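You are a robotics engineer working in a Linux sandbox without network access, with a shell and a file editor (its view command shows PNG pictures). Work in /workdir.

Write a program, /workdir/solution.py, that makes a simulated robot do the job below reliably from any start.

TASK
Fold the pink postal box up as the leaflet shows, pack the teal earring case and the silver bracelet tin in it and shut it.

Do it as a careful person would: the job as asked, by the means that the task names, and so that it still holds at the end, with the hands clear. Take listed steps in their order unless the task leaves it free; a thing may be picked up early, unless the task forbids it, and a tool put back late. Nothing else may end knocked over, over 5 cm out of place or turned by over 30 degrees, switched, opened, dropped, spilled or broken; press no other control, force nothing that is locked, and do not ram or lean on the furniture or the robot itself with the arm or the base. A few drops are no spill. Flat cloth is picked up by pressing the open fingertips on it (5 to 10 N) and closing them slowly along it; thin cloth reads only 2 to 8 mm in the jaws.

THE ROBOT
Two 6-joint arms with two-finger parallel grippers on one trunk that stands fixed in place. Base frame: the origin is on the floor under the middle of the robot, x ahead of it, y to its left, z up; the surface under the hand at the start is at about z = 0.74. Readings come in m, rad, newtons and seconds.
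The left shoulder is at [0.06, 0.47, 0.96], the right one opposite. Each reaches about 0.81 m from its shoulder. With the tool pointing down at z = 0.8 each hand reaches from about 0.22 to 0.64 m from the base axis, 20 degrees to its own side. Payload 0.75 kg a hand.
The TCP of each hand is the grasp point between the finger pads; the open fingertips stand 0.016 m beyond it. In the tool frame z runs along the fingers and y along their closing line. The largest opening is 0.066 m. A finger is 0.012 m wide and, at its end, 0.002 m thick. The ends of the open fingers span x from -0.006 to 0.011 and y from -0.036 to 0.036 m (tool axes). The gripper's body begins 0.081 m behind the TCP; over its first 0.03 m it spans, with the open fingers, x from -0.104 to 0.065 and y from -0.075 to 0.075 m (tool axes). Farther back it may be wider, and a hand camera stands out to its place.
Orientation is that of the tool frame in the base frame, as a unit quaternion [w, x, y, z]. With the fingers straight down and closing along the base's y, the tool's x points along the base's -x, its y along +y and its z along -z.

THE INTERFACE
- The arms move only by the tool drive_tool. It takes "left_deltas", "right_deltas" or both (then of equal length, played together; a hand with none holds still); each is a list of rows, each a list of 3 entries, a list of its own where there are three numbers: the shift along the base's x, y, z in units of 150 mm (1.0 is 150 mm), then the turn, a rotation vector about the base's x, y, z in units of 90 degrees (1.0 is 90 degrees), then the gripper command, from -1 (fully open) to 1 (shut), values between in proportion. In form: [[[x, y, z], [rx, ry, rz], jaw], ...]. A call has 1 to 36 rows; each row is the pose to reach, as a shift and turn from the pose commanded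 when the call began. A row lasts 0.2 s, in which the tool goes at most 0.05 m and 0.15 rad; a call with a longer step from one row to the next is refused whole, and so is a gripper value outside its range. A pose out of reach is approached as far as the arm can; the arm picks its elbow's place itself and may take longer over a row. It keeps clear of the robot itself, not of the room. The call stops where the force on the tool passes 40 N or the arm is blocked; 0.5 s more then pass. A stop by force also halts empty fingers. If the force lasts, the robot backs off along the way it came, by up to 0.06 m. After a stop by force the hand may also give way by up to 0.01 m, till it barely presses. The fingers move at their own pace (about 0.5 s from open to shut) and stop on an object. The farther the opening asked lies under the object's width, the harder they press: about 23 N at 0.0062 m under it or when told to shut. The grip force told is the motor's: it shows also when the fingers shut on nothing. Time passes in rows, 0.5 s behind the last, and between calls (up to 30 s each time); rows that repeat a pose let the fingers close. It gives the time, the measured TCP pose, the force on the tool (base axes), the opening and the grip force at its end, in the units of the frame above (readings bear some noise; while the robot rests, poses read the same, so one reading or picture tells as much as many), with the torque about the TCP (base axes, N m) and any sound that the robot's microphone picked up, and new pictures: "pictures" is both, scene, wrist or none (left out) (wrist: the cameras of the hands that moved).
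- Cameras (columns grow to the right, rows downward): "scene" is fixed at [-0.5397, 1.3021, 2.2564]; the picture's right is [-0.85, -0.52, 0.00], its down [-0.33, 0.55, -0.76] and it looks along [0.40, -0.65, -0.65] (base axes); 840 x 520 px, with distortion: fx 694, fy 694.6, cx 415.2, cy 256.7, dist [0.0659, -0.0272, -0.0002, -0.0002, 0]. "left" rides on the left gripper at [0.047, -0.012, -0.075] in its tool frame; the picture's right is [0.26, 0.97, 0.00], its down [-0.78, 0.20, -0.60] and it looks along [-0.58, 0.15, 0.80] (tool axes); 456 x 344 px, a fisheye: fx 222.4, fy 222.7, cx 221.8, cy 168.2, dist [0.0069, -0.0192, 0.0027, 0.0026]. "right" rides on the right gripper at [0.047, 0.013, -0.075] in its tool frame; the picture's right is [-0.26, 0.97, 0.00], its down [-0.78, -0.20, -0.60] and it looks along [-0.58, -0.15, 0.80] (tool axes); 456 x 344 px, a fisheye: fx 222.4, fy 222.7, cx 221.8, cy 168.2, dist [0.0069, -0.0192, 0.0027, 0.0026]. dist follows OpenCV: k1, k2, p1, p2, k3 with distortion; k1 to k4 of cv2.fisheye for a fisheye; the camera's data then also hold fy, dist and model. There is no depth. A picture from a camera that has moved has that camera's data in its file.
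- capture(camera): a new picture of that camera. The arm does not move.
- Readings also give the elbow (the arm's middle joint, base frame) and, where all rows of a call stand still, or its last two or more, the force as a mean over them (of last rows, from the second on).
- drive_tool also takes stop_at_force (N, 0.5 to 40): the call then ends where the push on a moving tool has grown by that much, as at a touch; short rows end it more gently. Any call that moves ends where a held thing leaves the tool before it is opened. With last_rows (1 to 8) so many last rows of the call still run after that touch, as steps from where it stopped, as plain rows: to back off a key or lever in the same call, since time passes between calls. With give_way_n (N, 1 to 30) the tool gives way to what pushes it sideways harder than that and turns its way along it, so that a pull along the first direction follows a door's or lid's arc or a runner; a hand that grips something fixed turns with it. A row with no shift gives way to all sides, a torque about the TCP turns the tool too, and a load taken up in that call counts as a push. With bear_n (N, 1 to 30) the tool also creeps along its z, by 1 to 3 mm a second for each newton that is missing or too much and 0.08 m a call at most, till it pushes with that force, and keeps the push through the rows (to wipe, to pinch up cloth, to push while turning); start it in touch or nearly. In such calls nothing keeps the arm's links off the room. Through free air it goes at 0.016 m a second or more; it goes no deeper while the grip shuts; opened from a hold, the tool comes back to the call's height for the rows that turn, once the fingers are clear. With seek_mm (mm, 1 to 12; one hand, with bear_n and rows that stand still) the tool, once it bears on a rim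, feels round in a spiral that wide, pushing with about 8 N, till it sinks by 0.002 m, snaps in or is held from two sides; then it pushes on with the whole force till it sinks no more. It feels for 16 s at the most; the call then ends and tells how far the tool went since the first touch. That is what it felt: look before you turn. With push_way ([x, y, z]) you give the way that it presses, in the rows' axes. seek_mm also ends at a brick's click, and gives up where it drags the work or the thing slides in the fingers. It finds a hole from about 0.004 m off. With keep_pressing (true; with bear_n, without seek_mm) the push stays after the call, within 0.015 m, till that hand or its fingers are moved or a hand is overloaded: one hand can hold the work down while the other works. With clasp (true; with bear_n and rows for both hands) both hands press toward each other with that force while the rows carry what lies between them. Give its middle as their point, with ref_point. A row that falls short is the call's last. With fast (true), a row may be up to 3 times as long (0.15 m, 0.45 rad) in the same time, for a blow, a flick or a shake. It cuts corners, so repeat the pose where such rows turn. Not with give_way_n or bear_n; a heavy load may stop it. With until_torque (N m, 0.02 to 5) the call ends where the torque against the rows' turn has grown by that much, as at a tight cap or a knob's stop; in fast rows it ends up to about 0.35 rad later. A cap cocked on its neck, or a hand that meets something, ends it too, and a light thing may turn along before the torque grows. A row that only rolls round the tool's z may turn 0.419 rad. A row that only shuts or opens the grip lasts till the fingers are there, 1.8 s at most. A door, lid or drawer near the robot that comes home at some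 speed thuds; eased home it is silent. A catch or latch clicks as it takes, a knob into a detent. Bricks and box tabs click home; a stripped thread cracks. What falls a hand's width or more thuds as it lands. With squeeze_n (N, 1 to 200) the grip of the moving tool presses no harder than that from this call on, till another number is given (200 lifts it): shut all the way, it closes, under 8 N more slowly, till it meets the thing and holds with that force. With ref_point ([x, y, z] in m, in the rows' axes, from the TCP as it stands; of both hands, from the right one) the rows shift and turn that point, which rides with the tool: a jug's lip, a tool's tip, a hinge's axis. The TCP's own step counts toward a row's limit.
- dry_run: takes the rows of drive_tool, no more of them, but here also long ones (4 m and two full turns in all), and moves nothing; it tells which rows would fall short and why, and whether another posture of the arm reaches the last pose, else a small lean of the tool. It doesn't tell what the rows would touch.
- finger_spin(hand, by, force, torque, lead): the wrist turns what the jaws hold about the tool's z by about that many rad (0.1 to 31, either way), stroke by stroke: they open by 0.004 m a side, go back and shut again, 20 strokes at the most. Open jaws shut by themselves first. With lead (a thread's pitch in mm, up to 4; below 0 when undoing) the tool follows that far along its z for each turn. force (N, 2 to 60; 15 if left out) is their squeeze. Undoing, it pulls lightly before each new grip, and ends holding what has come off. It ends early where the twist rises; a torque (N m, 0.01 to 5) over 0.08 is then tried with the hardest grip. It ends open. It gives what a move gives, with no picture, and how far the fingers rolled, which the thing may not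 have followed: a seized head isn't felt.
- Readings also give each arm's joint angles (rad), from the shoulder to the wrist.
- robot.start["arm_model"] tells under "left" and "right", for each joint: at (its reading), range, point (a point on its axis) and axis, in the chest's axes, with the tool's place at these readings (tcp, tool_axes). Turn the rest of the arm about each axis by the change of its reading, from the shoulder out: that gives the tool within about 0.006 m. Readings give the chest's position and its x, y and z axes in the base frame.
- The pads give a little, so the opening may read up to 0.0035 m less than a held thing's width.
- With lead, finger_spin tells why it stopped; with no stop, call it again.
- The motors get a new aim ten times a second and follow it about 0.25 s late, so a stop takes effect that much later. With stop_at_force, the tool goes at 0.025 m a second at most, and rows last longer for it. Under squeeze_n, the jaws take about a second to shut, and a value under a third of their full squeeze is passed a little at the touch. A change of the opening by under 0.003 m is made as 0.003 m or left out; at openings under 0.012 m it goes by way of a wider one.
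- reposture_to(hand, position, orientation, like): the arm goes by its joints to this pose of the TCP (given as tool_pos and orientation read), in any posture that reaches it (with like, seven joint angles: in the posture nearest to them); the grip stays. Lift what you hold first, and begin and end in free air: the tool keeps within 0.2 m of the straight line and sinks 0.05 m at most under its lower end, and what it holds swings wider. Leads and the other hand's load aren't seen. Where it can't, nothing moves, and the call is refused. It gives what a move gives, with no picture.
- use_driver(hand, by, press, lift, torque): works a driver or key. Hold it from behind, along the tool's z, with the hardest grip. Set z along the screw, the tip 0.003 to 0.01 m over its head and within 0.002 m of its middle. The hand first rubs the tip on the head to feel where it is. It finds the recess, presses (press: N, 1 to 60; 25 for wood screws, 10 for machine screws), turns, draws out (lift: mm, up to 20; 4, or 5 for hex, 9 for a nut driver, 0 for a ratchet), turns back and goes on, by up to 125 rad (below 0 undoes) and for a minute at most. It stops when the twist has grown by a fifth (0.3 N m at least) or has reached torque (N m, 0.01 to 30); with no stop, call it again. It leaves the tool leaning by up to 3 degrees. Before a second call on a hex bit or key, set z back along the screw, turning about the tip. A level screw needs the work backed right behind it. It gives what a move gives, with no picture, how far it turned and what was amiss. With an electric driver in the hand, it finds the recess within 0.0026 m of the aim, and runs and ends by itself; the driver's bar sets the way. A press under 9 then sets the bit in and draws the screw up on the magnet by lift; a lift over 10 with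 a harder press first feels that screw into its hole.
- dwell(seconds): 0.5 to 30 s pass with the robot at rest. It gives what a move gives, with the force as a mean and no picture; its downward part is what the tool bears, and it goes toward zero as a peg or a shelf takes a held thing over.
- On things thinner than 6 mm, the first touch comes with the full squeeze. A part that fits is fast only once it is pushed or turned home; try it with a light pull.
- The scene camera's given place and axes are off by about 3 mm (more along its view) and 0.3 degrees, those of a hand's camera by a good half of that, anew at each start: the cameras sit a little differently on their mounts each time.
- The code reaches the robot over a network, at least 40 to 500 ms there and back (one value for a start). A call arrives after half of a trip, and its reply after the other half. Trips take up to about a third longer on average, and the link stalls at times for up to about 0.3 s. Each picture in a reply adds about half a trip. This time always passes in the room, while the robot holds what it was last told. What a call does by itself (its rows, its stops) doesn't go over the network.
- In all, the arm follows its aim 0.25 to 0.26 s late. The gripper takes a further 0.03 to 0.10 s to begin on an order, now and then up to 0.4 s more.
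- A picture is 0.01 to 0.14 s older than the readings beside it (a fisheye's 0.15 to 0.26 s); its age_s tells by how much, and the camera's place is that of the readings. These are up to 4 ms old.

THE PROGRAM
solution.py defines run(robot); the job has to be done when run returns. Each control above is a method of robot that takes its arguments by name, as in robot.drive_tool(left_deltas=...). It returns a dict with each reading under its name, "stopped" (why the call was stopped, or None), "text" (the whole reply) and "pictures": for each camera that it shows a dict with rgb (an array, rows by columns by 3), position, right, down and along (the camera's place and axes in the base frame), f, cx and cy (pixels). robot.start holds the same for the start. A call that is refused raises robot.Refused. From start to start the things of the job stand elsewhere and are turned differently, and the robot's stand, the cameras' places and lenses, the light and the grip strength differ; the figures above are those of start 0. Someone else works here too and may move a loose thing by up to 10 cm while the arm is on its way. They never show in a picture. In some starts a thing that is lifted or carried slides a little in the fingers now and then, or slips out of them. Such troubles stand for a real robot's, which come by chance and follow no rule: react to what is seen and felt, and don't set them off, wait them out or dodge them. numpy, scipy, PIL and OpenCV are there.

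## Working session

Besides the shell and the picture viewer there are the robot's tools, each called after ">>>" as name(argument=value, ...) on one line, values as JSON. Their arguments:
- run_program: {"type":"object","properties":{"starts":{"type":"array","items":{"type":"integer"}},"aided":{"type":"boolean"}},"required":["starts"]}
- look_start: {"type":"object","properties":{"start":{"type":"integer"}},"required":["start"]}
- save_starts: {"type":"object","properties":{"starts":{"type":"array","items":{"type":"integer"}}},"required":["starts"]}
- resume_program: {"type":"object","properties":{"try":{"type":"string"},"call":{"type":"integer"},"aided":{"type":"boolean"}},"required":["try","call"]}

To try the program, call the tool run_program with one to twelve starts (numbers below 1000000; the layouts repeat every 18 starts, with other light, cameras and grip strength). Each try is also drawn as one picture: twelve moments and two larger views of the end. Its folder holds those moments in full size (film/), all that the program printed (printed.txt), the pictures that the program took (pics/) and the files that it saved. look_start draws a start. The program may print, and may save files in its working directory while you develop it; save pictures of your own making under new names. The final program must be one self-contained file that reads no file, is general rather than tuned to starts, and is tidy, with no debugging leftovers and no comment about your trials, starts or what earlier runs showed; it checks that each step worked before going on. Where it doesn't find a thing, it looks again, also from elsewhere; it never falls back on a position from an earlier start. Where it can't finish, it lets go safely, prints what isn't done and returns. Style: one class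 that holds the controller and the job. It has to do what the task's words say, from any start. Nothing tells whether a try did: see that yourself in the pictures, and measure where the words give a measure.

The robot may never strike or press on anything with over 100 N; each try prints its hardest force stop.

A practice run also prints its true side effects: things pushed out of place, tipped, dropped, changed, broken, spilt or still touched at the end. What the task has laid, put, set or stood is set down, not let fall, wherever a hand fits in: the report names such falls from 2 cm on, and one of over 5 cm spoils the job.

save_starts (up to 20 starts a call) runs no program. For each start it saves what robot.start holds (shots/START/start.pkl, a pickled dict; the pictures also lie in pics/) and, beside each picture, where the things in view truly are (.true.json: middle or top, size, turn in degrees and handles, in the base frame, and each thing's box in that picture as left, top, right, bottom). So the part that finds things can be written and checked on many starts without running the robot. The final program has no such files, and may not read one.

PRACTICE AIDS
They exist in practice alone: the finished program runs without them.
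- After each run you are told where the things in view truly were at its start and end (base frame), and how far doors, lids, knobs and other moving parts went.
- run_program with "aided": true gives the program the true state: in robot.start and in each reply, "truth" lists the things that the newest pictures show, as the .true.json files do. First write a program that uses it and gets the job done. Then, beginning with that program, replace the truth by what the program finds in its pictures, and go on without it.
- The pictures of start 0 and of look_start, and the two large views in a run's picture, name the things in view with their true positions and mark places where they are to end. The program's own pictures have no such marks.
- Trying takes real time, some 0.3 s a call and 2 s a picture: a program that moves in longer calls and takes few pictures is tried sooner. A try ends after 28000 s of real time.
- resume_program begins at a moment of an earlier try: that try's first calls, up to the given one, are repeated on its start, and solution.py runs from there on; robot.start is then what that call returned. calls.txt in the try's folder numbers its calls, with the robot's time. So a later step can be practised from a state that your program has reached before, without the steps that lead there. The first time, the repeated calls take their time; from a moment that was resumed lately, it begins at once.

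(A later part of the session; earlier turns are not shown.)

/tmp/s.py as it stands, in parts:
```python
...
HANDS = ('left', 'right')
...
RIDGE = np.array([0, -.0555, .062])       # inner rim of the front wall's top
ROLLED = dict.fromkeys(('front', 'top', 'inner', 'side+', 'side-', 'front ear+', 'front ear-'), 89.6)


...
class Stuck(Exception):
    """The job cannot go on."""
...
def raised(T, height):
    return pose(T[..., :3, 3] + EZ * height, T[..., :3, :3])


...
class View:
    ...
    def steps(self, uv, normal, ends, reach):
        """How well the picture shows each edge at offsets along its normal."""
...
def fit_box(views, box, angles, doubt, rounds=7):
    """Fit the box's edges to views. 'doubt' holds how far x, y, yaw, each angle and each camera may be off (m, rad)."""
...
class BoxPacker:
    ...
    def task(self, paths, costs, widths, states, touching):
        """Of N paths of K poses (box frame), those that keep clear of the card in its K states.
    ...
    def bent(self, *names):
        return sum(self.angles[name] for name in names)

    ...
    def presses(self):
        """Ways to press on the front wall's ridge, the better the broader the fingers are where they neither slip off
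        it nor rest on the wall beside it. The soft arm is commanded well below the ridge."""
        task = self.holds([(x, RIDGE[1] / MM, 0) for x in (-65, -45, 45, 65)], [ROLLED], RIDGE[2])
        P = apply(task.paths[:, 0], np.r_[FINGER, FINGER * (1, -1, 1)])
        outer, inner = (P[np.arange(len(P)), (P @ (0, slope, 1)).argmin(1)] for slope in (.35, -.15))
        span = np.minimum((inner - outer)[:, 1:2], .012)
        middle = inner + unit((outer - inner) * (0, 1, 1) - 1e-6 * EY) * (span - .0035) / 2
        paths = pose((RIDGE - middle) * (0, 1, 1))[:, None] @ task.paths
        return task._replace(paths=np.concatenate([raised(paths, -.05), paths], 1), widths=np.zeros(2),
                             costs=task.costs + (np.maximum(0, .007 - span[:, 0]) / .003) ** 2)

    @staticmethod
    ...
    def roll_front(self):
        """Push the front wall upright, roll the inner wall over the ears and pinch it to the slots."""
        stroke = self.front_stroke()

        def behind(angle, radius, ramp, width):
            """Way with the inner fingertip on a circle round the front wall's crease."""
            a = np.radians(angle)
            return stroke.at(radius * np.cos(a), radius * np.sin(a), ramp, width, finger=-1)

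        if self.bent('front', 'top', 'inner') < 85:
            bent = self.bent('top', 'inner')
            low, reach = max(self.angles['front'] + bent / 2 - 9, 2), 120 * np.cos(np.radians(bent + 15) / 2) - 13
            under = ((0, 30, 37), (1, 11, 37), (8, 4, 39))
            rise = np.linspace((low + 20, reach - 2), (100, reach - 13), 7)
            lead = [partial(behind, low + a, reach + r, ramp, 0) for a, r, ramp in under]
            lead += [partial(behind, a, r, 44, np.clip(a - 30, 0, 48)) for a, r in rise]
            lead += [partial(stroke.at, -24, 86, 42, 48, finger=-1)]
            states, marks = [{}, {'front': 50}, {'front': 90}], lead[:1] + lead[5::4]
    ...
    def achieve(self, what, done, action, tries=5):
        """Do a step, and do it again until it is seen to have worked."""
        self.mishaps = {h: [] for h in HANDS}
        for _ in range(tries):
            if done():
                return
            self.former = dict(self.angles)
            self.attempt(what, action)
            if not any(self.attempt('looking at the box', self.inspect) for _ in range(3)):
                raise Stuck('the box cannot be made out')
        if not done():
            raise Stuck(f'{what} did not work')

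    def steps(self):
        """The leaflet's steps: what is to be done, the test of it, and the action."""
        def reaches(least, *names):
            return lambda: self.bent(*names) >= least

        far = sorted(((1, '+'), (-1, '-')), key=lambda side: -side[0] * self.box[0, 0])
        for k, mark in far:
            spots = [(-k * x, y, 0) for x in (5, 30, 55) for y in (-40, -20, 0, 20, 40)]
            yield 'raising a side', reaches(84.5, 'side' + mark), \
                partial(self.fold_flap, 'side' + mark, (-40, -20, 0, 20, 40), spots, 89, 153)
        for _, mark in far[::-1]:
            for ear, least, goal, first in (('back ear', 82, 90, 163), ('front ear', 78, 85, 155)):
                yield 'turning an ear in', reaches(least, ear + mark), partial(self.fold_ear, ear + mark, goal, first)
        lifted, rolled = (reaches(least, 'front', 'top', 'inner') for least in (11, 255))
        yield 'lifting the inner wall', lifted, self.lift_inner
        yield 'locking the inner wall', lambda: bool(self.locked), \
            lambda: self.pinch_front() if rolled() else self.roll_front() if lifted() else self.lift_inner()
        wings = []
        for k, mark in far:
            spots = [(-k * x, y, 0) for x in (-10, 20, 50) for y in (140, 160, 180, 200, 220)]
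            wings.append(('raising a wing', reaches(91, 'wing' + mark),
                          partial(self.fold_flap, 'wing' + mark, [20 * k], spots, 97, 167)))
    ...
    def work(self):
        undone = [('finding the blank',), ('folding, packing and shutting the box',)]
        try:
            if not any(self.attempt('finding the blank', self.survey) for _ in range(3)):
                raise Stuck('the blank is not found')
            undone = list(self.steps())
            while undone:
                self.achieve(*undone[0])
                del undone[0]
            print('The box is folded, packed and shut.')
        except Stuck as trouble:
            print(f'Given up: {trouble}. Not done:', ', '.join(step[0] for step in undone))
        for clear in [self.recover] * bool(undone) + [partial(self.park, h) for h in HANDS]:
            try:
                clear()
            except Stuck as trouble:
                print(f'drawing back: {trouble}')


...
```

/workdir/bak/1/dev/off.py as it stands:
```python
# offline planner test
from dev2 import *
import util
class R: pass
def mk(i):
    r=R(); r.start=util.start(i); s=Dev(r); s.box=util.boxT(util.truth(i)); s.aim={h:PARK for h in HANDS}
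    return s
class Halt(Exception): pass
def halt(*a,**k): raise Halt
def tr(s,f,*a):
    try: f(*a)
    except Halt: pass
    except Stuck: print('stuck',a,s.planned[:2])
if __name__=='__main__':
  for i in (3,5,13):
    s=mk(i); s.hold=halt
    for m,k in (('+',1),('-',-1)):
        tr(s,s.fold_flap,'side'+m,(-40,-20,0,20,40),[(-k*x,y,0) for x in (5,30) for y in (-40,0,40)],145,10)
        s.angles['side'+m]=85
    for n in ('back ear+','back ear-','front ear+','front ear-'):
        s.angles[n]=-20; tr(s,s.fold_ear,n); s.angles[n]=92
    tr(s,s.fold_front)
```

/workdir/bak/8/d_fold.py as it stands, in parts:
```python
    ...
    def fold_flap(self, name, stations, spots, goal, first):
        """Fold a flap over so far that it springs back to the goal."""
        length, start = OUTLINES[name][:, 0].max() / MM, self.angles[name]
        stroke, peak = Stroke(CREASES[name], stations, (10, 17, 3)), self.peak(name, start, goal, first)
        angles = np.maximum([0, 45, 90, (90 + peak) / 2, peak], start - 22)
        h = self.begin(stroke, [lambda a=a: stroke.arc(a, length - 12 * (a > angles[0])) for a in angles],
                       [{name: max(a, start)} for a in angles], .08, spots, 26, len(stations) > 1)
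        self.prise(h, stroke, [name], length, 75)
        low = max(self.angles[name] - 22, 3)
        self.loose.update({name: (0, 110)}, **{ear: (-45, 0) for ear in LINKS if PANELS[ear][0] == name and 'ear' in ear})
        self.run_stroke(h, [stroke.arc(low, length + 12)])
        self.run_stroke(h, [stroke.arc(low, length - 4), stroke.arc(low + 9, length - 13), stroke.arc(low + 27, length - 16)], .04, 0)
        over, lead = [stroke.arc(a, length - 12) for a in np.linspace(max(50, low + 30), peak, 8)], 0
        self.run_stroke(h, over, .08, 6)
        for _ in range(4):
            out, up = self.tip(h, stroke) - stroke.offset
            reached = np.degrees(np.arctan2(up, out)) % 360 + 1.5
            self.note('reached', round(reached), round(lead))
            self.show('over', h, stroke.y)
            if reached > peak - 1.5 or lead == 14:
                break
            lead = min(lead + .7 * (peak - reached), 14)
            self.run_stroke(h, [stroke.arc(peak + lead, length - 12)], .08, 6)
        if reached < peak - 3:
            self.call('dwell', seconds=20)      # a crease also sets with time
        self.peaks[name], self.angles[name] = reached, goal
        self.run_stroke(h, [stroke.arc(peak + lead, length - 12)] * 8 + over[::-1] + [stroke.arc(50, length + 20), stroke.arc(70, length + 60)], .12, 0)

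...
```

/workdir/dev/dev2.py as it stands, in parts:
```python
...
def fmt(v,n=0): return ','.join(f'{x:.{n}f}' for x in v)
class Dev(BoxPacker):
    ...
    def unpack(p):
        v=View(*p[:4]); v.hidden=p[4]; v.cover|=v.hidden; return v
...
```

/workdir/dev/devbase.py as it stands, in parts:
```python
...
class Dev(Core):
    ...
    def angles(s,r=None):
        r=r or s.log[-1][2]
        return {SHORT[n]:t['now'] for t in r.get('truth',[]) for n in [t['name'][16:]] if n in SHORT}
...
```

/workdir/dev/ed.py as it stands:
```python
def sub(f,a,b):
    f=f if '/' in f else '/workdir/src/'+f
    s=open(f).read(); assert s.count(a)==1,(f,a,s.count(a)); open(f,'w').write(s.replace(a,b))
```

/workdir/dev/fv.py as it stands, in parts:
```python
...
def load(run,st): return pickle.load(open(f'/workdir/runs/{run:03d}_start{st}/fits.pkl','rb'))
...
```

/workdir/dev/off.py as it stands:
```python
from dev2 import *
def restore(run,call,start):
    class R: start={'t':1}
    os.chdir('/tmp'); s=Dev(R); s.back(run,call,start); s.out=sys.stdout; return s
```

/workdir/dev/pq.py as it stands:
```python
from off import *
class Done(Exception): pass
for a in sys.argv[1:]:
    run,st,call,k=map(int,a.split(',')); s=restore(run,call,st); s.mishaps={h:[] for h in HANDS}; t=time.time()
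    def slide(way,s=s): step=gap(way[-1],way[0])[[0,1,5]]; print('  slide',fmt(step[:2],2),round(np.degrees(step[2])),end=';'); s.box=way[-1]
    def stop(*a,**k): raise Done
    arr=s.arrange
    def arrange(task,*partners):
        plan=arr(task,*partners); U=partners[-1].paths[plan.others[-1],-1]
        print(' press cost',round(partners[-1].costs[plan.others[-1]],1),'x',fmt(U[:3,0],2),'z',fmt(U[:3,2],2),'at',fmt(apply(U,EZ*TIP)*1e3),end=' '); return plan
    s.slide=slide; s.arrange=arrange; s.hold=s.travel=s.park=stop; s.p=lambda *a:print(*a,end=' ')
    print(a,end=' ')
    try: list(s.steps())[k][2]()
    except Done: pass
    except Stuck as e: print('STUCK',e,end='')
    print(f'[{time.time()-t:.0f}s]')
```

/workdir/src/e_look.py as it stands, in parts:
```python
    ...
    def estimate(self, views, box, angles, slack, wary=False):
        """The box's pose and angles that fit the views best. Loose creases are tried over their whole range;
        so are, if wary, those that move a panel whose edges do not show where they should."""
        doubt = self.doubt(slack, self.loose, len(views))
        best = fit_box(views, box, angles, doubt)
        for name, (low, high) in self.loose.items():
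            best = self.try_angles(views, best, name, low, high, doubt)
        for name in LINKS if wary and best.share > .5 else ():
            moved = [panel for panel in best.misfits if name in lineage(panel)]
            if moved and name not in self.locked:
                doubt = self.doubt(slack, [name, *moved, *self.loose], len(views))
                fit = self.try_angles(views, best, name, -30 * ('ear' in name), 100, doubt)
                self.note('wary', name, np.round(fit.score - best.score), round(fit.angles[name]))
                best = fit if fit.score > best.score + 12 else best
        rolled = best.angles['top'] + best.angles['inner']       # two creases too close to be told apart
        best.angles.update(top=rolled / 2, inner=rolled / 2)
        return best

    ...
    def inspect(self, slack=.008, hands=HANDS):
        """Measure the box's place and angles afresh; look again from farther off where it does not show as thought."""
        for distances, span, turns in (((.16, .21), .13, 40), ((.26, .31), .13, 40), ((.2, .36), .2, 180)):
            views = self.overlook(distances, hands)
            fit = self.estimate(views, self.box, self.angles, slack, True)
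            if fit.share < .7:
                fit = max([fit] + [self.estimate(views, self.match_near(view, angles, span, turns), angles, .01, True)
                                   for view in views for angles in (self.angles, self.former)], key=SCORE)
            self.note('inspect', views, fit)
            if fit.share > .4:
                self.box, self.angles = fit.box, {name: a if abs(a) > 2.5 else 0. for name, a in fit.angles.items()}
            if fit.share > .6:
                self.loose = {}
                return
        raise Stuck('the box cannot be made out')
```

>>> resume_program(try="113_start206", call=304, aided=true)

```text
start 206: the program ran to its end; ended at 953 s after 14 calls; force stops 0; side effects: post box is still touched; post box roll is still touched; post box inner is still touched; picture: runs/115_start206/film.png
truly, at the start (base frame, m): pink postal box middle [0.449, 0.04, 0.741], turned -170.0 degrees; teal earring case middle [0.365, -0.303, 0.757], turned -132.0 degrees; pink postal box inside top [0.45, 0.038, 0.743], turned -170.0 degrees; silver bracelet tin middle [0.426, -0.37, 0.757], turned -138.0 degrees; grey order pad middle [0.395, -0.337, 0.744], turned -138.0 degrees; pink postal box right side middle [0.335, 0.02, 0.741], turned to -0.0 degrees (shut 90.0, open 0.0); pink postal box right front ear middle [0.321, 0.106, 0.741], turned to -0.0 degrees (shut 90.0, open 0.0); pink postal box lid flap middle [0.493, -0.214, 0.741], turned to -0.0 degrees (shut 90.0, open 0.0); pink postal box front wall middle [0.434, 0.129, 0.741], turned to -0.0 degrees (shut 90.0, open 0.0); pink postal box right back ear middle [0.35, -0.066, 0.741], turned to 0.0 degrees (shut 90.0, open 0.0); pink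 postal box wall top middle [0.428, 0.161, 0.741], turned to -0.0 degrees (shut 90.0, open 0.0); pink postal box right lid wing middle [0.378, -0.154, 0.741], turned to 0.0 degrees (shut 90.0, open 0.0); pink postal box inner wall middle [0.423, 0.192, 0.741], turned to -0.0 degrees (shut 90.0, open 0.0); pink postal box back wall middle [0.465, -0.05, 0.741], turned to -0.0 degrees (shut 90.0, open 0.0); pink postal box lid middle [0.479, -0.134, 0.741], turned to -0.0 degrees (shut 90.0, open 0.0); pink postal box left side middle [0.563, 0.059, 0.741], turned to -0.0 degrees (shut 90.0, open 0.0)
truly, at the end (base frame, m): pink postal box middle [0.412, 0.08, 0.764], turned 49.0 degrees; teal earring case middle [0.365, -0.303, 0.757], turned -132.0 degrees; pink postal box inside top [0.41, 0.081, 0.765], turned 49.0 degrees; silver bracelet tin middle [0.426, -0.37, 0.757], turned -138.0 degrees; pink postal box left front ear middle [0.414, -0.004, 0.786], turned to 89.6 degrees (shut 90.0, open 0.0); pink postal box front wall middle [0.454, 0.036, 0.796], turned to 89.6 degrees (shut 90.0, open 0.0); pink postal box inner wall middle [0.448, 0.041, 0.797], turned to 99.5 degrees (shut 90.0, open 0.0); pink postal box wall top middle [0.446, 0.036, 0.825], turned to 79.6 degrees (shut 90.0, open 0.0); pink postal box right side middle [0.463, 0.142, 0.808], turned to 88.8 degrees (shut 90.0, open 0.0); pink postal box left side middle [0.351, 0.012, 0.778], turned to 89.2 degrees (shut 90.0, open 0.0); pink postal box left back ear middle [0.326, 0.073, 0.78], turned to 89.3 degrees (shut 90.0, open 0.0); pink postal box right back ear middle [0.4, 0.16, 0.8], turned to 86.9 degrees (shut 90.0, open 0.0); pink postal box back wall middle [0.344, 0.14, 0.76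], turned to 3.0 degrees (shut 90.0, open 0.0); pink postal box lid middle [0.279, 0.196, 0.76], turned to 0.4 degrees (shut 90.0, open 0.0); pink postal box right lid wing middle [0.343, 0.274, 0.778], turned to 0.3 degrees (shut 90.0, open 0.0); pink postal box left lid wing middle [0.211, 0.121, 0.743], turned to 1.5 degrees (shut 90.0, open 0.0)
truly, parts that move: pink postal box right side turns from 90 (shut) to 0 (open) degrees: -0 at the start, -0 to 88.8 on the way, 88.8 at the end; pink postal box right front ear turns from 90 (shut) to 0 (open) degrees: -0 at the start, -0 to 89.6 on the way, 89.6 at the end; pink postal box lid flap turns from 90 (shut) to 0 (open) degrees: -0 at the start, -0 to -0 on the way, -0 at the end; pink postal box front wall turns from 90 (shut) to 0 (open) degrees: -0 at the start, -0 to 90 on the way, 89.6 at the end; pink postal box right back ear turns from 90 (shut) to 0 (open) degrees: 0 at the start, 0 to 86.9 on the way, 86.9 at the end; pink postal box wall top turns from 90 (shut) to 0 (open) degrees: -0 at the start, -0 to 80.2 on the way, 79.6 at the end; pink postal box right lid wing turns from 90 (shut) to 0 (open) degrees: 0 at the start, 0 to 0.3 on the way, 0.3 at the end; pink postal box inner wall turns from 90 (shut) to 0 (open) degrees: -0 at the start, -0 to 99.5 on the way, 99.5 at the end
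0 [0.485 0.069 0.807] [-9.  5.  3.] [0.421 0.008 0.776] [-2. -1. -0.] [0.402, 0.059, 0.745] 1 80.1
1 [0.488 0.073 0.807] [ 2. -2. -2.] [0.421 0.008 0.776] [-0. -1. -1.] [0.405, 0.062, 0.745] 1 80.1
2 [0.487 0.078 0.805] [ 9. -6. -5.] [0.421 0.008 0.776] [ 0. -0. -0.] [0.404, 0.065, 0.744] 1 80.0
3 [0.488 0.084 0.808] [10. -5. -6.] [0.421 0.009 0.776] [-1. -1. -1.] [0.406, 0.068, 0.746] 2 80.0
4 [0.489 0.089 0.814] [ 9. -6. -4.] [0.421 0.009 0.776] [-0. -1. -0.] [0.409, 0.071, 0.749] 3 80.1
5 [0.488 0.089 0.829] [ 8. -5. -7.] [0.421 0.01  0.776] [1. 3. 1.] [0.412, 0.076, 0.758] 9 80.2
6 [0.486 0.091 0.837] [  4.  -4. -13.] [0.421 0.012 0.781] [-0.  1.  3.] [0.412, 0.08, 0.764] 11 79.6
```

```bash
cd /workdir && sed -n '120,201p' src/a_view.py; cat dev/it.py
```

```text
        """The edges that show from T: rim numbers, points, pixels, normals in the picture, and which end the pink."""
        eye, R = T[:3, 3], frames[RIM_PANEL, :3, :3]
        P = (R @ RIM_POINT[..., None])[..., 0] + frames[RIM_PANEL, :3, 3]
        out, ray = (R @ RIM_OUT[..., None])[..., 0], unit(P - eye)
        face = -np.sign((ray * R[..., 2]).sum(1))[:, None] * R[..., 2]
        P = P + face * CARD / 2
        across = unit(np.cross(np.cross(out, face), ray))
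        across *= np.sign((across * out).sum(1))[:, None]
        pixel = np.linalg.norm(P - eye, axis=1) / self.pic['f']
        own, _ = first_hit(frames, eye, P - out * .002)
        beyond, depth = first_hit(frames, eye, P + across * (2 * pixel + CARD)[:, None], .001)
        parallel = np.abs((frames[beyond, :3, 2] * face).sum(1)) > .9
        level = parallel & (np.abs(((P - frames[beyond, :3, 3]) * face).sum(1)) < .004) & (beyond >= 0)
        band = (RIM_CREASE == 0) & (-(ray * out).sum(1) * CARD > 1.5 * pixel)
        uv = self.project(P, T)
        covered = sum(self.read(self.cover, self.project(P + across * k * pixel[:, None], T), 1) for k in (-2.5, 2.5))
        i = np.flatnonzero((own == RIM_PANEL) & (-(ray * face).sum(1) > .1) & ~level & ((beyond < 0) | band | ~parallel)
                           & ((depth > -.01) | (RIM_CREASE > 0)) & (covered == 0))
        along = unit(self.project(P[i] + np.cross(out[i], face[i]) * 1e-4, T) - uv[i])[:, ::-1] * [1, -1]
        normal = along * np.sign(((self.project(P[i] + across[i] * 1e-4, T) - uv[i]) * along).sum(1))[:, None]
        return i, P[i], uv[i], normal, ((beyond < 0) | band)[i]

    def slopes(self, frames, T):
        """The edges that show, and how far they shift with the box's x, y, yaw and angles and the camera's pose."""
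        i, P, uv, normal, ends = self.edges(frames, T)
        g = np.stack([((self.project(P + 1e-5 * e, T) - uv) * normal).sum(1) for e in np.eye(3)], 1) / 1e-5
        middle = apply(frames[0], inv(CREASES['floor'])[:3, 3])
        bends = -(np.cross(P[:, None] - frames[1:, :3, 3], g[:, None]) * frames[1:, :3, 1]).sum(2)
        by_box = np.c_[g[:, :2], np.cross(P - middle, g)[:, 2], bends * MOVED_BY[RIM_PANEL[i]]]
        return RIM_PANEL[i], uv, normal, ends, by_box, -np.c_[g, np.cross(P - T[:3, 3], g)]

    def steps(self, uv, normal, ends, reach):
        """How well the picture shows each edge at offsets along its normal."""
        offsets = np.arange(-reach - 1.5, reach + 1.6, .5)
        at = uv[:, None, None] + normal[:, None, None] * offsets[:, None, None] \
            + (normal[:, ::-1] * [1, -1])[:, None, None] * np.arange(-3, 4, 1.5)[:, None]
        seen = self.read(np.dstack([self.pink, self.light, 1. - self.cover, self.glare]), at).mean(2)
        inner, outer = (seen[:, :-6] + seen[:, 1:-5]) / 2, (seen[:, 6:] + seen[:, 5:-1]) / 2
        drop = (inner[..., 0] - outer[..., 0]) / .12 * np.clip((inner[..., 0] + .02 + .1 * inner[..., 3]) / .05, 0, 1)
        shade = np.abs(inner[..., 1] - outer[..., 1]) / .25 * (np.minimum(inner[..., 0], outer[..., 0]) > .02)
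        return offsets[3:-3], np.where(ends[:, None], drop, shade) * (np.minimum(inner[..., 2], outer[..., 2]) > .99)


def fit_box(views, box, angles, doubt, rounds=7):
    """Fit the box's edges to views. 'doubt' holds how far x, y, yaw, each angle and each camera may be off (m, rad)."""
    n, start = len(NAMES) + 2, np.radians([angles[name] for name in NAMES[1:]])
    x = np.zeros(len(doubt))
    for k in range(rounds + 1):
        B = slid(box, x[:3])
        bent = dict(zip(NAMES[1:], np.degrees(start + x[3:n])))
        frames, cameras = box_frames(B, bent), [shifted(v.T, d) for v, d in zip(views, x[n:].reshape(-1, 6))]
        rows = []
        for j, (view, T) in enumerate(zip(views, cameras)):
            panel, uv, normal, ends, by_box, by_camera = view.slopes(frames, T)
            if not len(uv):
                continue
            J = np.zeros((len(uv), len(x)))
            J[:, :n], J[:, n + 6 * j:n + 6 * j + 6] = by_box, by_camera
            width = np.clip(np.linalg.norm(J * doubt, axis=1), 2, 16) * .6 ** k + 1
            offsets, strength = view.steps(uv, normal, ends, np.ceil(2.2 * width.max()))
            peak = (strength[:, 1:-1] >= strength[:, :-2]) & (strength[:, 1:-1] > strength[:, 2:])
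            merit = peak * np.tanh(strength[:, 1:-1]) * np.exp(-.5 * (offsets[1:-1] / width[:, None] / 1.3) ** 2)
            best = merit.argmax(1) + 1
            a, b, c = (strength[np.arange(len(uv)), best + d] for d in (-1, 0, 1))
            found = (merit.max(1) > .05) & (b > .35)
            rows.append((J, offsets[best] + np.clip((a - c) / (a - 2 * b + c - 1e-9), -1, 1) / 4,
                         found * np.minimum(b, 1) * np.where(ends, 1, .4), width, ends, panel))
        if not rows:
            return Fit(box, angles, cameras, -np.inf, 0., 0, np.diag(doubt ** -2.), [])
        J, error, weight, width, ends, panel = map(np.concatenate, zip(*rows))
        step = np.zeros(len(x))
        for scale in (1.5, .7, .5, .5):
            w = weight / (1 + ((error - J @ step) / (scale * width)) ** 2) / (1.5 * width) ** 2
            info = (J.T * w) @ J + np.diag(doubt ** -2.)
            step = np.linalg.solve(info, (J.T * w) @ error - x / doubt ** 2)
        x += step
    hit = (weight > 0) & (np.abs(error) < 1.5)
    score = sum(v.overlap(frames, T) for v, T in zip(views, cameras)) / 30 + (hit - np.where(ends, .6, .4)).sum()
    misfits = [name for k, name in enumerate(NAMES) if (.55 - hit[ends & (panel == k)]).sum() > 3]
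    return Fit(B, bent, cameras, score, hit[ends].sum() / max(ends.sum(), 1), hit.sum(), info, misfits)


from off import *
import re
for f in sorted(sum([glob.glob(f'/workdir/runs/{int(r):03d}_start*') for r in sys.argv[1:]],[])):
    st=pickle.load(open(f+'/states.pkl','rb')); ks=sorted(k for k in st if k!='lens'); S=pickle.loads(st[ks[-1]]); D=open(f+'/detail.txt').read().splitlines()
    if not S.get('packed'): continue
    sh=[int(re.search(r'#(\d+)',l)[1]) for l in D if l.startswith('== shut')]
    if not sh: continue
    S0=pickle.loads(st[sh[0]]); tr=[apply(inv(S0['tpose']),S0['T'][n]['centre'])[:2]*1e3 for n in('teal earring case','silver bracelet tin')]
    print(f[14:],*[f'{fmt(T[:2,3]*1e3)}({fmt(t)})' for T,t in zip(S['packed'].values(),tr)],[' '.join(l.split()[2:5]) for l in D if l.startswith('pack ')],'w',round(S0['tang']['wing-']),round(S0['tang']['wing+']),*re.findall(r'(?:back|lid)=\S+',[l for l in D if 'inspect' in l][-1]))
```

```bash
cd /workdir/dev && cat > un.py <<'E'
from off import *
import re
FR=('front','top','inner')
for d in sys.argv[1:]:
    run,st=map(int,d.split(',')); D=f'/workdir/runs/{run:03d}_start{st}'
    states=pickle.load(open(D+'/states.pkl','rb')); s=restore(run,sorted(k for k in states if k!='lens')[-1],st); s.locked=ROLLED; out=[]
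    for f in pickle.load(open(D+'/fits.pkl','rb')):
        if f['what']!='inspect' or abs(f['angles']['inner']-89.6)>.3: continue
        fit=Fit(**f['fit']); mis=[m for m in fit.misfits if m in FR]
        if not mis and fit.share>.6 and f['tang']['front']>80: out.append('.'); continue
        V=[s.unpack(v) for v in f['views']]; s.angles=f['angles']; s.loose=f['loose']
        doubt=s.doubt(.008,[*FR,*s.loose],len(V))
        alt=max((fit_box(V,b,{**fit.angles,**dict(zip(FR,a))},doubt) for a in ((15,40,55),(35,50,70),(55,65,70)) for b in (f['box'],)),key=SCORE)
        out.append(f" #{f['n']}[{f['tang']['front']:.0f}] {''.join(m[0] for m in mis)} sh{fit.share:.2f}>{alt.share:.2f} {alt.score-fit.score:.0f} {fmt([alt.angles[k] for k in FR])} ")
    print(d,''.join(out),flush=True)
E
python3 un.py 113,206 113,233 113,199 112,212 112,211 112,208 113,226 113,231 2>&1 | cut -c1-1400
```

```text
113,206 . #322[90] i sh0.80>0.63 -128 52,71,73  #335[90] i sh0.84>0.71 -30 49,66,70 . #374[90] i sh0.80>0.86 -32 13,57,72  #396[90] i sh0.86>0.83 -41 87,64,62  #409[90] i sh0.86>0.89 -45 34,50,70  #434[52]  sh0.85>0.88 61 49,55,62  #446[16]  sh0.29>0.19 -285 55,65,70  #450[16] t sh0.60>0.22 -406 57,66,71  #467[16] t sh0.70>0.78 128 10,39,55  #481[15] t sh0.67>0.83 371 18,42,51  #503[15] ft sh0.58>0.78 460 15,41,53  #508[15] fti sh0.66>0.82 248 14,45,49  #531[15] ft sh0.72>0.81 362 15,41,52  #549[21] t sh0.39>0.11 -940 54,56,62  #553[21] ft sh0.64>0.09 -850 42,49,67  #563[21] fti sh0.62>0.72 117 57,40,54  #575[15] fti sh0.11>0.10 -366 21,51,63  #579[15] ft sh0.53>0.10 -1750 18,40,56  #584[15] ft sh0.59>0.86 261 13,54,65  #594[15] ft sh0.65>0.71 319 19,46,67  #613[21] t sh0.80>0.31 -947 43,47,72  #624[22] t sh0.34>0.50 227 37,73,79  #629[22] t sh0.69>0.85 139 21,52,66  #640[16] ft sh0.69>0.81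 295 15,52,66  #661[25] ft sh0.18>0.19 -489 7,39,55  #665[25] f sh0.64>0.36 -440 35,47,67  #675[25] ft sh0.70>0.80 252 25,54,63  #693[23] t sh0.16>0.30 -316 10,38,52  #698[23]  sh0.32>0.27 -20 4,28,42  #702[23] t sh0.22>0.14 -342 15,39,57  #712[23] t sh0.39>0.05 -531 25,35,50  #716[23] ft sh0.40>0.13 -431 11,41,56  #722[23] ti sh0.51>0.47 -51 50,57,60  #733[23] t sh0.64>0.63 202 24,46,71 
113,233 ... #338[90] i sh0.76>0.84 -74 89,67,55 ............
113,199  #270[90] fi sh0.78>0.74 -94 46,84,78 .. #318[90] i sh0.78>0.75 -85 78,76,72  #341[90] i sh0.80>0.84 -59 83,73,66  #351[90] i sh0.80>0.87 -79 89,63,64 . #404[90] i sh0.79>0.78 -22 64,91,66 . #439[90] i sh0.79>0.73 -91 82,67,60 .. #499[90] t sh0.75>0.79 -1 88,71,72 .
112,212  #271[90] i sh0.78>0.71 -147 40,55,71 .. #317[90] i sh0.80>0.71 -134 56,70,75 . #364[90] i sh0.85>0.90 -73 90,62,69 .... #454[90] t sh0.79>0.75 -71 82,71,71 ...
112,211 ......... #421[90] i sh0.85>0.88 -0 90,75,76  #443[90] t sh0.71>0.69 -18 59,72,79  #465[90] i sh0.76>0.60 -199 60,68,73 ...
112,208 .. #319[90] t sh0.86>0.82 -80 55,59,64  #330[90] i sh0.79>0.71 -106 38,73,73 . #365[90] i sh0.79>0.83 -91 90,64,55 .. #418[90] t sh0.75>0.69 -66 57,66,71 . #460[90] t sh0.86>0.79 -74 56,64,70 .. #517[90] i sh0.80>0.70 -50 79,51,62 .
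113,226 .... #374[90] i sh0.78>0.74 -99 29,64,65 .........
113,231 .............
```

```bash
cd /workdir && cat > /tmp/x.py <<'E'
from ed import sub
sub('a_head.py',"""ROLLED = dict.fromkeys(('front', 'top', 'inner', 'side+', 'side-', 'front ear+', 'front ear-'), 89.6)
""","""ROLL = 'front', 'top', 'inner'
ROLLED = dict.fromkeys((*ROLL, 'side+', 'side-', 'front ear+', 'front ear-'), 89.6)
SPRUNG = [dict(zip(ROLL, angles)) for angles in ((15, 40, 55), (35, 50, 70), (55, 65, 70))]
""")
sub('e_look.py',"""        rolled = best.angles['top']""","""        for sprung in SPRUNG if wary and self.locked else ():
            fit = fit_box(views, best.box, {**best.angles, **sprung}, self.doubt(slack, [*ROLL, *self.loose], len(views)))
            best = fit if fit.score > best.score + 40 and fit.share > .65 and fit.angles['front'] < 70 else best
        rolled = best.angles['top']""")
sub('e_look.py',"""        so are, if wary, those that move a panel whose edges do not show where they should.\"\"\"""",
"""        so are, if wary, those that move a panel whose edges do not show where they should, and the locked wall.\"\"\"""")
sub('e_look.py',"""            if fit.share > .6:
                self.loose = {}
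                return
""","""            if self.locked and self.angles['front'] < 70:
                self.locked, self.clicks = {}, 0
                raise Stuck('the front wall has sprung open')
            if fit.share > .6:
                self.loose = {}
                return
""")
sub('f_job.py',"""        \"\"\"Do a step, and do it again until it is seen to have worked.\"\"\"
        self.mishaps = {h: [] for h in HANDS}
        for _ in range(tries):
            if done():
                return
""","""        \"\"\"Do a step, and do it again until it is seen to have worked. False if the front wall comes open meanwhile.\"\"\"
        self.mishaps, locked = {h: [] for h in HANDS}, self.locked
        for _ in range(tries):
            if done():
                return True
""")
sub('f_job.py',"""                raise Stuck('the box cannot be made out')
        if not done():
            raise Stuck(f'{what} did not work')
""","""                raise Stuck('the box cannot be made out')
            if locked and not self.locked:
                return False
        if not done():
            raise Stuck(f'{what} did not work')
        return True
""")
sub('f_job.py',"""            undone = list(self.steps())
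            while undone:
                self.achieve(*undone[0])
                del undone[0]
""","""            for _ in range(4):
                undone = list(self.steps())
                while undone and self.achieve(*undone[0]):
                    del undone[0]
                if not undone:
                    break
            else:
                raise Stuck('the front wall does not stay locked')
""")
sub('f_job.py',"reaches(least, 'front', 'top', 'inner')","reaches(least, *ROLL)")
sub('d_fold.py',"self.bent('front', 'top', 'inner') < 85","self.bent(*ROLL) < 85")
sub('d_fold.py',"""        it nor rest on the wall beside it. The soft arm is commanded well below the ridge.\"\"\"""",
"""        it nor rest on the wall beside it. Fingers that point into its seam get caught there.
        The soft arm is commanded well below the ridge.\"\"\"""")
sub('d_fold.py',"""        return task._replace(paths=np.concatenate([raised(paths, -.05), paths], 1), widths=np.zeros(2),
                             costs=task.costs + (np.maximum(0, .007 - span[:, 0]) / .003) ** 2)
""","""        costs = task.costs + (np.maximum(0, .007 - span[:, 0]) / .003) ** 2 \\
            + (np.maximum(0, paths[:, 0, 1, 2] / paths[:, 0, 2, 2] - .4) / .25) ** 2
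        return task._replace(paths=np.concatenate([raised(paths, -.05), paths], 1), costs=costs, widths=np.zeros(2))
""")
E
PYTHONPATH=dev python3 /tmp/x.py; python3 dev/assemble.py /tmp/s.py && python3 dev/unused.py /tmp/s.py; awk 'length>120' /tmp/s.py; cd dev; python3 pq.py 113,206,247,7 113,233,228,7 106,85,236,7 106,82,240,7 112,198,255,7
```

```text
1900 lines
unused method __init__
unused method __init__
unused method __init__
unused global run
            fit = fit_box(views, best.box, {**best.angles, **sprung}, self.doubt(slack, [*ROLL, *self.loose], len(views)))
113,206,247,7   slide -0.04,0.12 -12;plan right 5.3 at 0.37,0.12,45  press cost 0.6 x -0.00,1.00,0.00 z -0.69,0.00,-0.72 at 65,-62,63   stroke -30,0,-20,-1 hold -20,34 z -0.3,-0.6,-0.7 [54s]
113,233,228,7   slide 0.02,-0.06 24;plan right 1.9 at 0.40,-0.01,334  press cost 0.0 x 0.41,-0.90,0.12 z 0.16,-0.06,-0.98 at -65,-52,62   stroke 30,0,20,-1 hold 0,24 z 0.1,-0.7,-0.7 [14s]
106,85,236,7 plan left 6.1 at 0.33,0.09,192  press cost 1.9 x -0.81,0.52,-0.26 z 0.07,-0.37,-0.93 at 73,-62,65   stroke -30,0,-20,1 hold -1,29 z -0.1,-0.8,-0.6 [6s]
106,82,240,7 plan left 6.7 at 0.35,0.12,182  press cost 1.2 x 0.87,-0.50,-0.00 z -0.28,-0.48,-0.83 at 41,-56,63   stroke -30,0,-20,1 hold -1,27 z -0.1,-0.6,-0.8 [6s]
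112,198,255,7   slide -0.00,-0.03 0;plan left 4.8 at 0.32,-0.14,131  press cost 0.6 x -0.34,0.94,-0.00 z 0.65,0.24,-0.72 at -63,-61,63   stroke 15,0,30,1 hold -20,24 z 0.4,-0.1,-0.9 [11s]
```

```bash
cd /workdir && ls bak && wc -l src/* && grep -n "sprung" src/*.py
```

```text
1
10
11
12
13
14
2
3
4
5
6
7
8
9
old_shut.py
   231 src/a_head.py
   201 src/a_view.py
    43 src/a_wmatch.py
   229 src/b_arm.py
   220 src/c_plan.py
   330 src/d_fold.py
   278 src/e_look.py
   160 src/e_pack.py
   118 src/e_shut.py
   127 src/f_job.py
     4 src/z_run.py
  1941 total
src/e_look.py:210:        for sprung in SPRUNG if wary and self.locked else ():
src/e_look.py:211:            fit = fit_box(views, best.box, {**best.angles, **sprung}, self.doubt(slack, [*ROLL, *self.loose], len(views)))
src/e_look.py:274:                raise Stuck('the front wall has sprung open')
```

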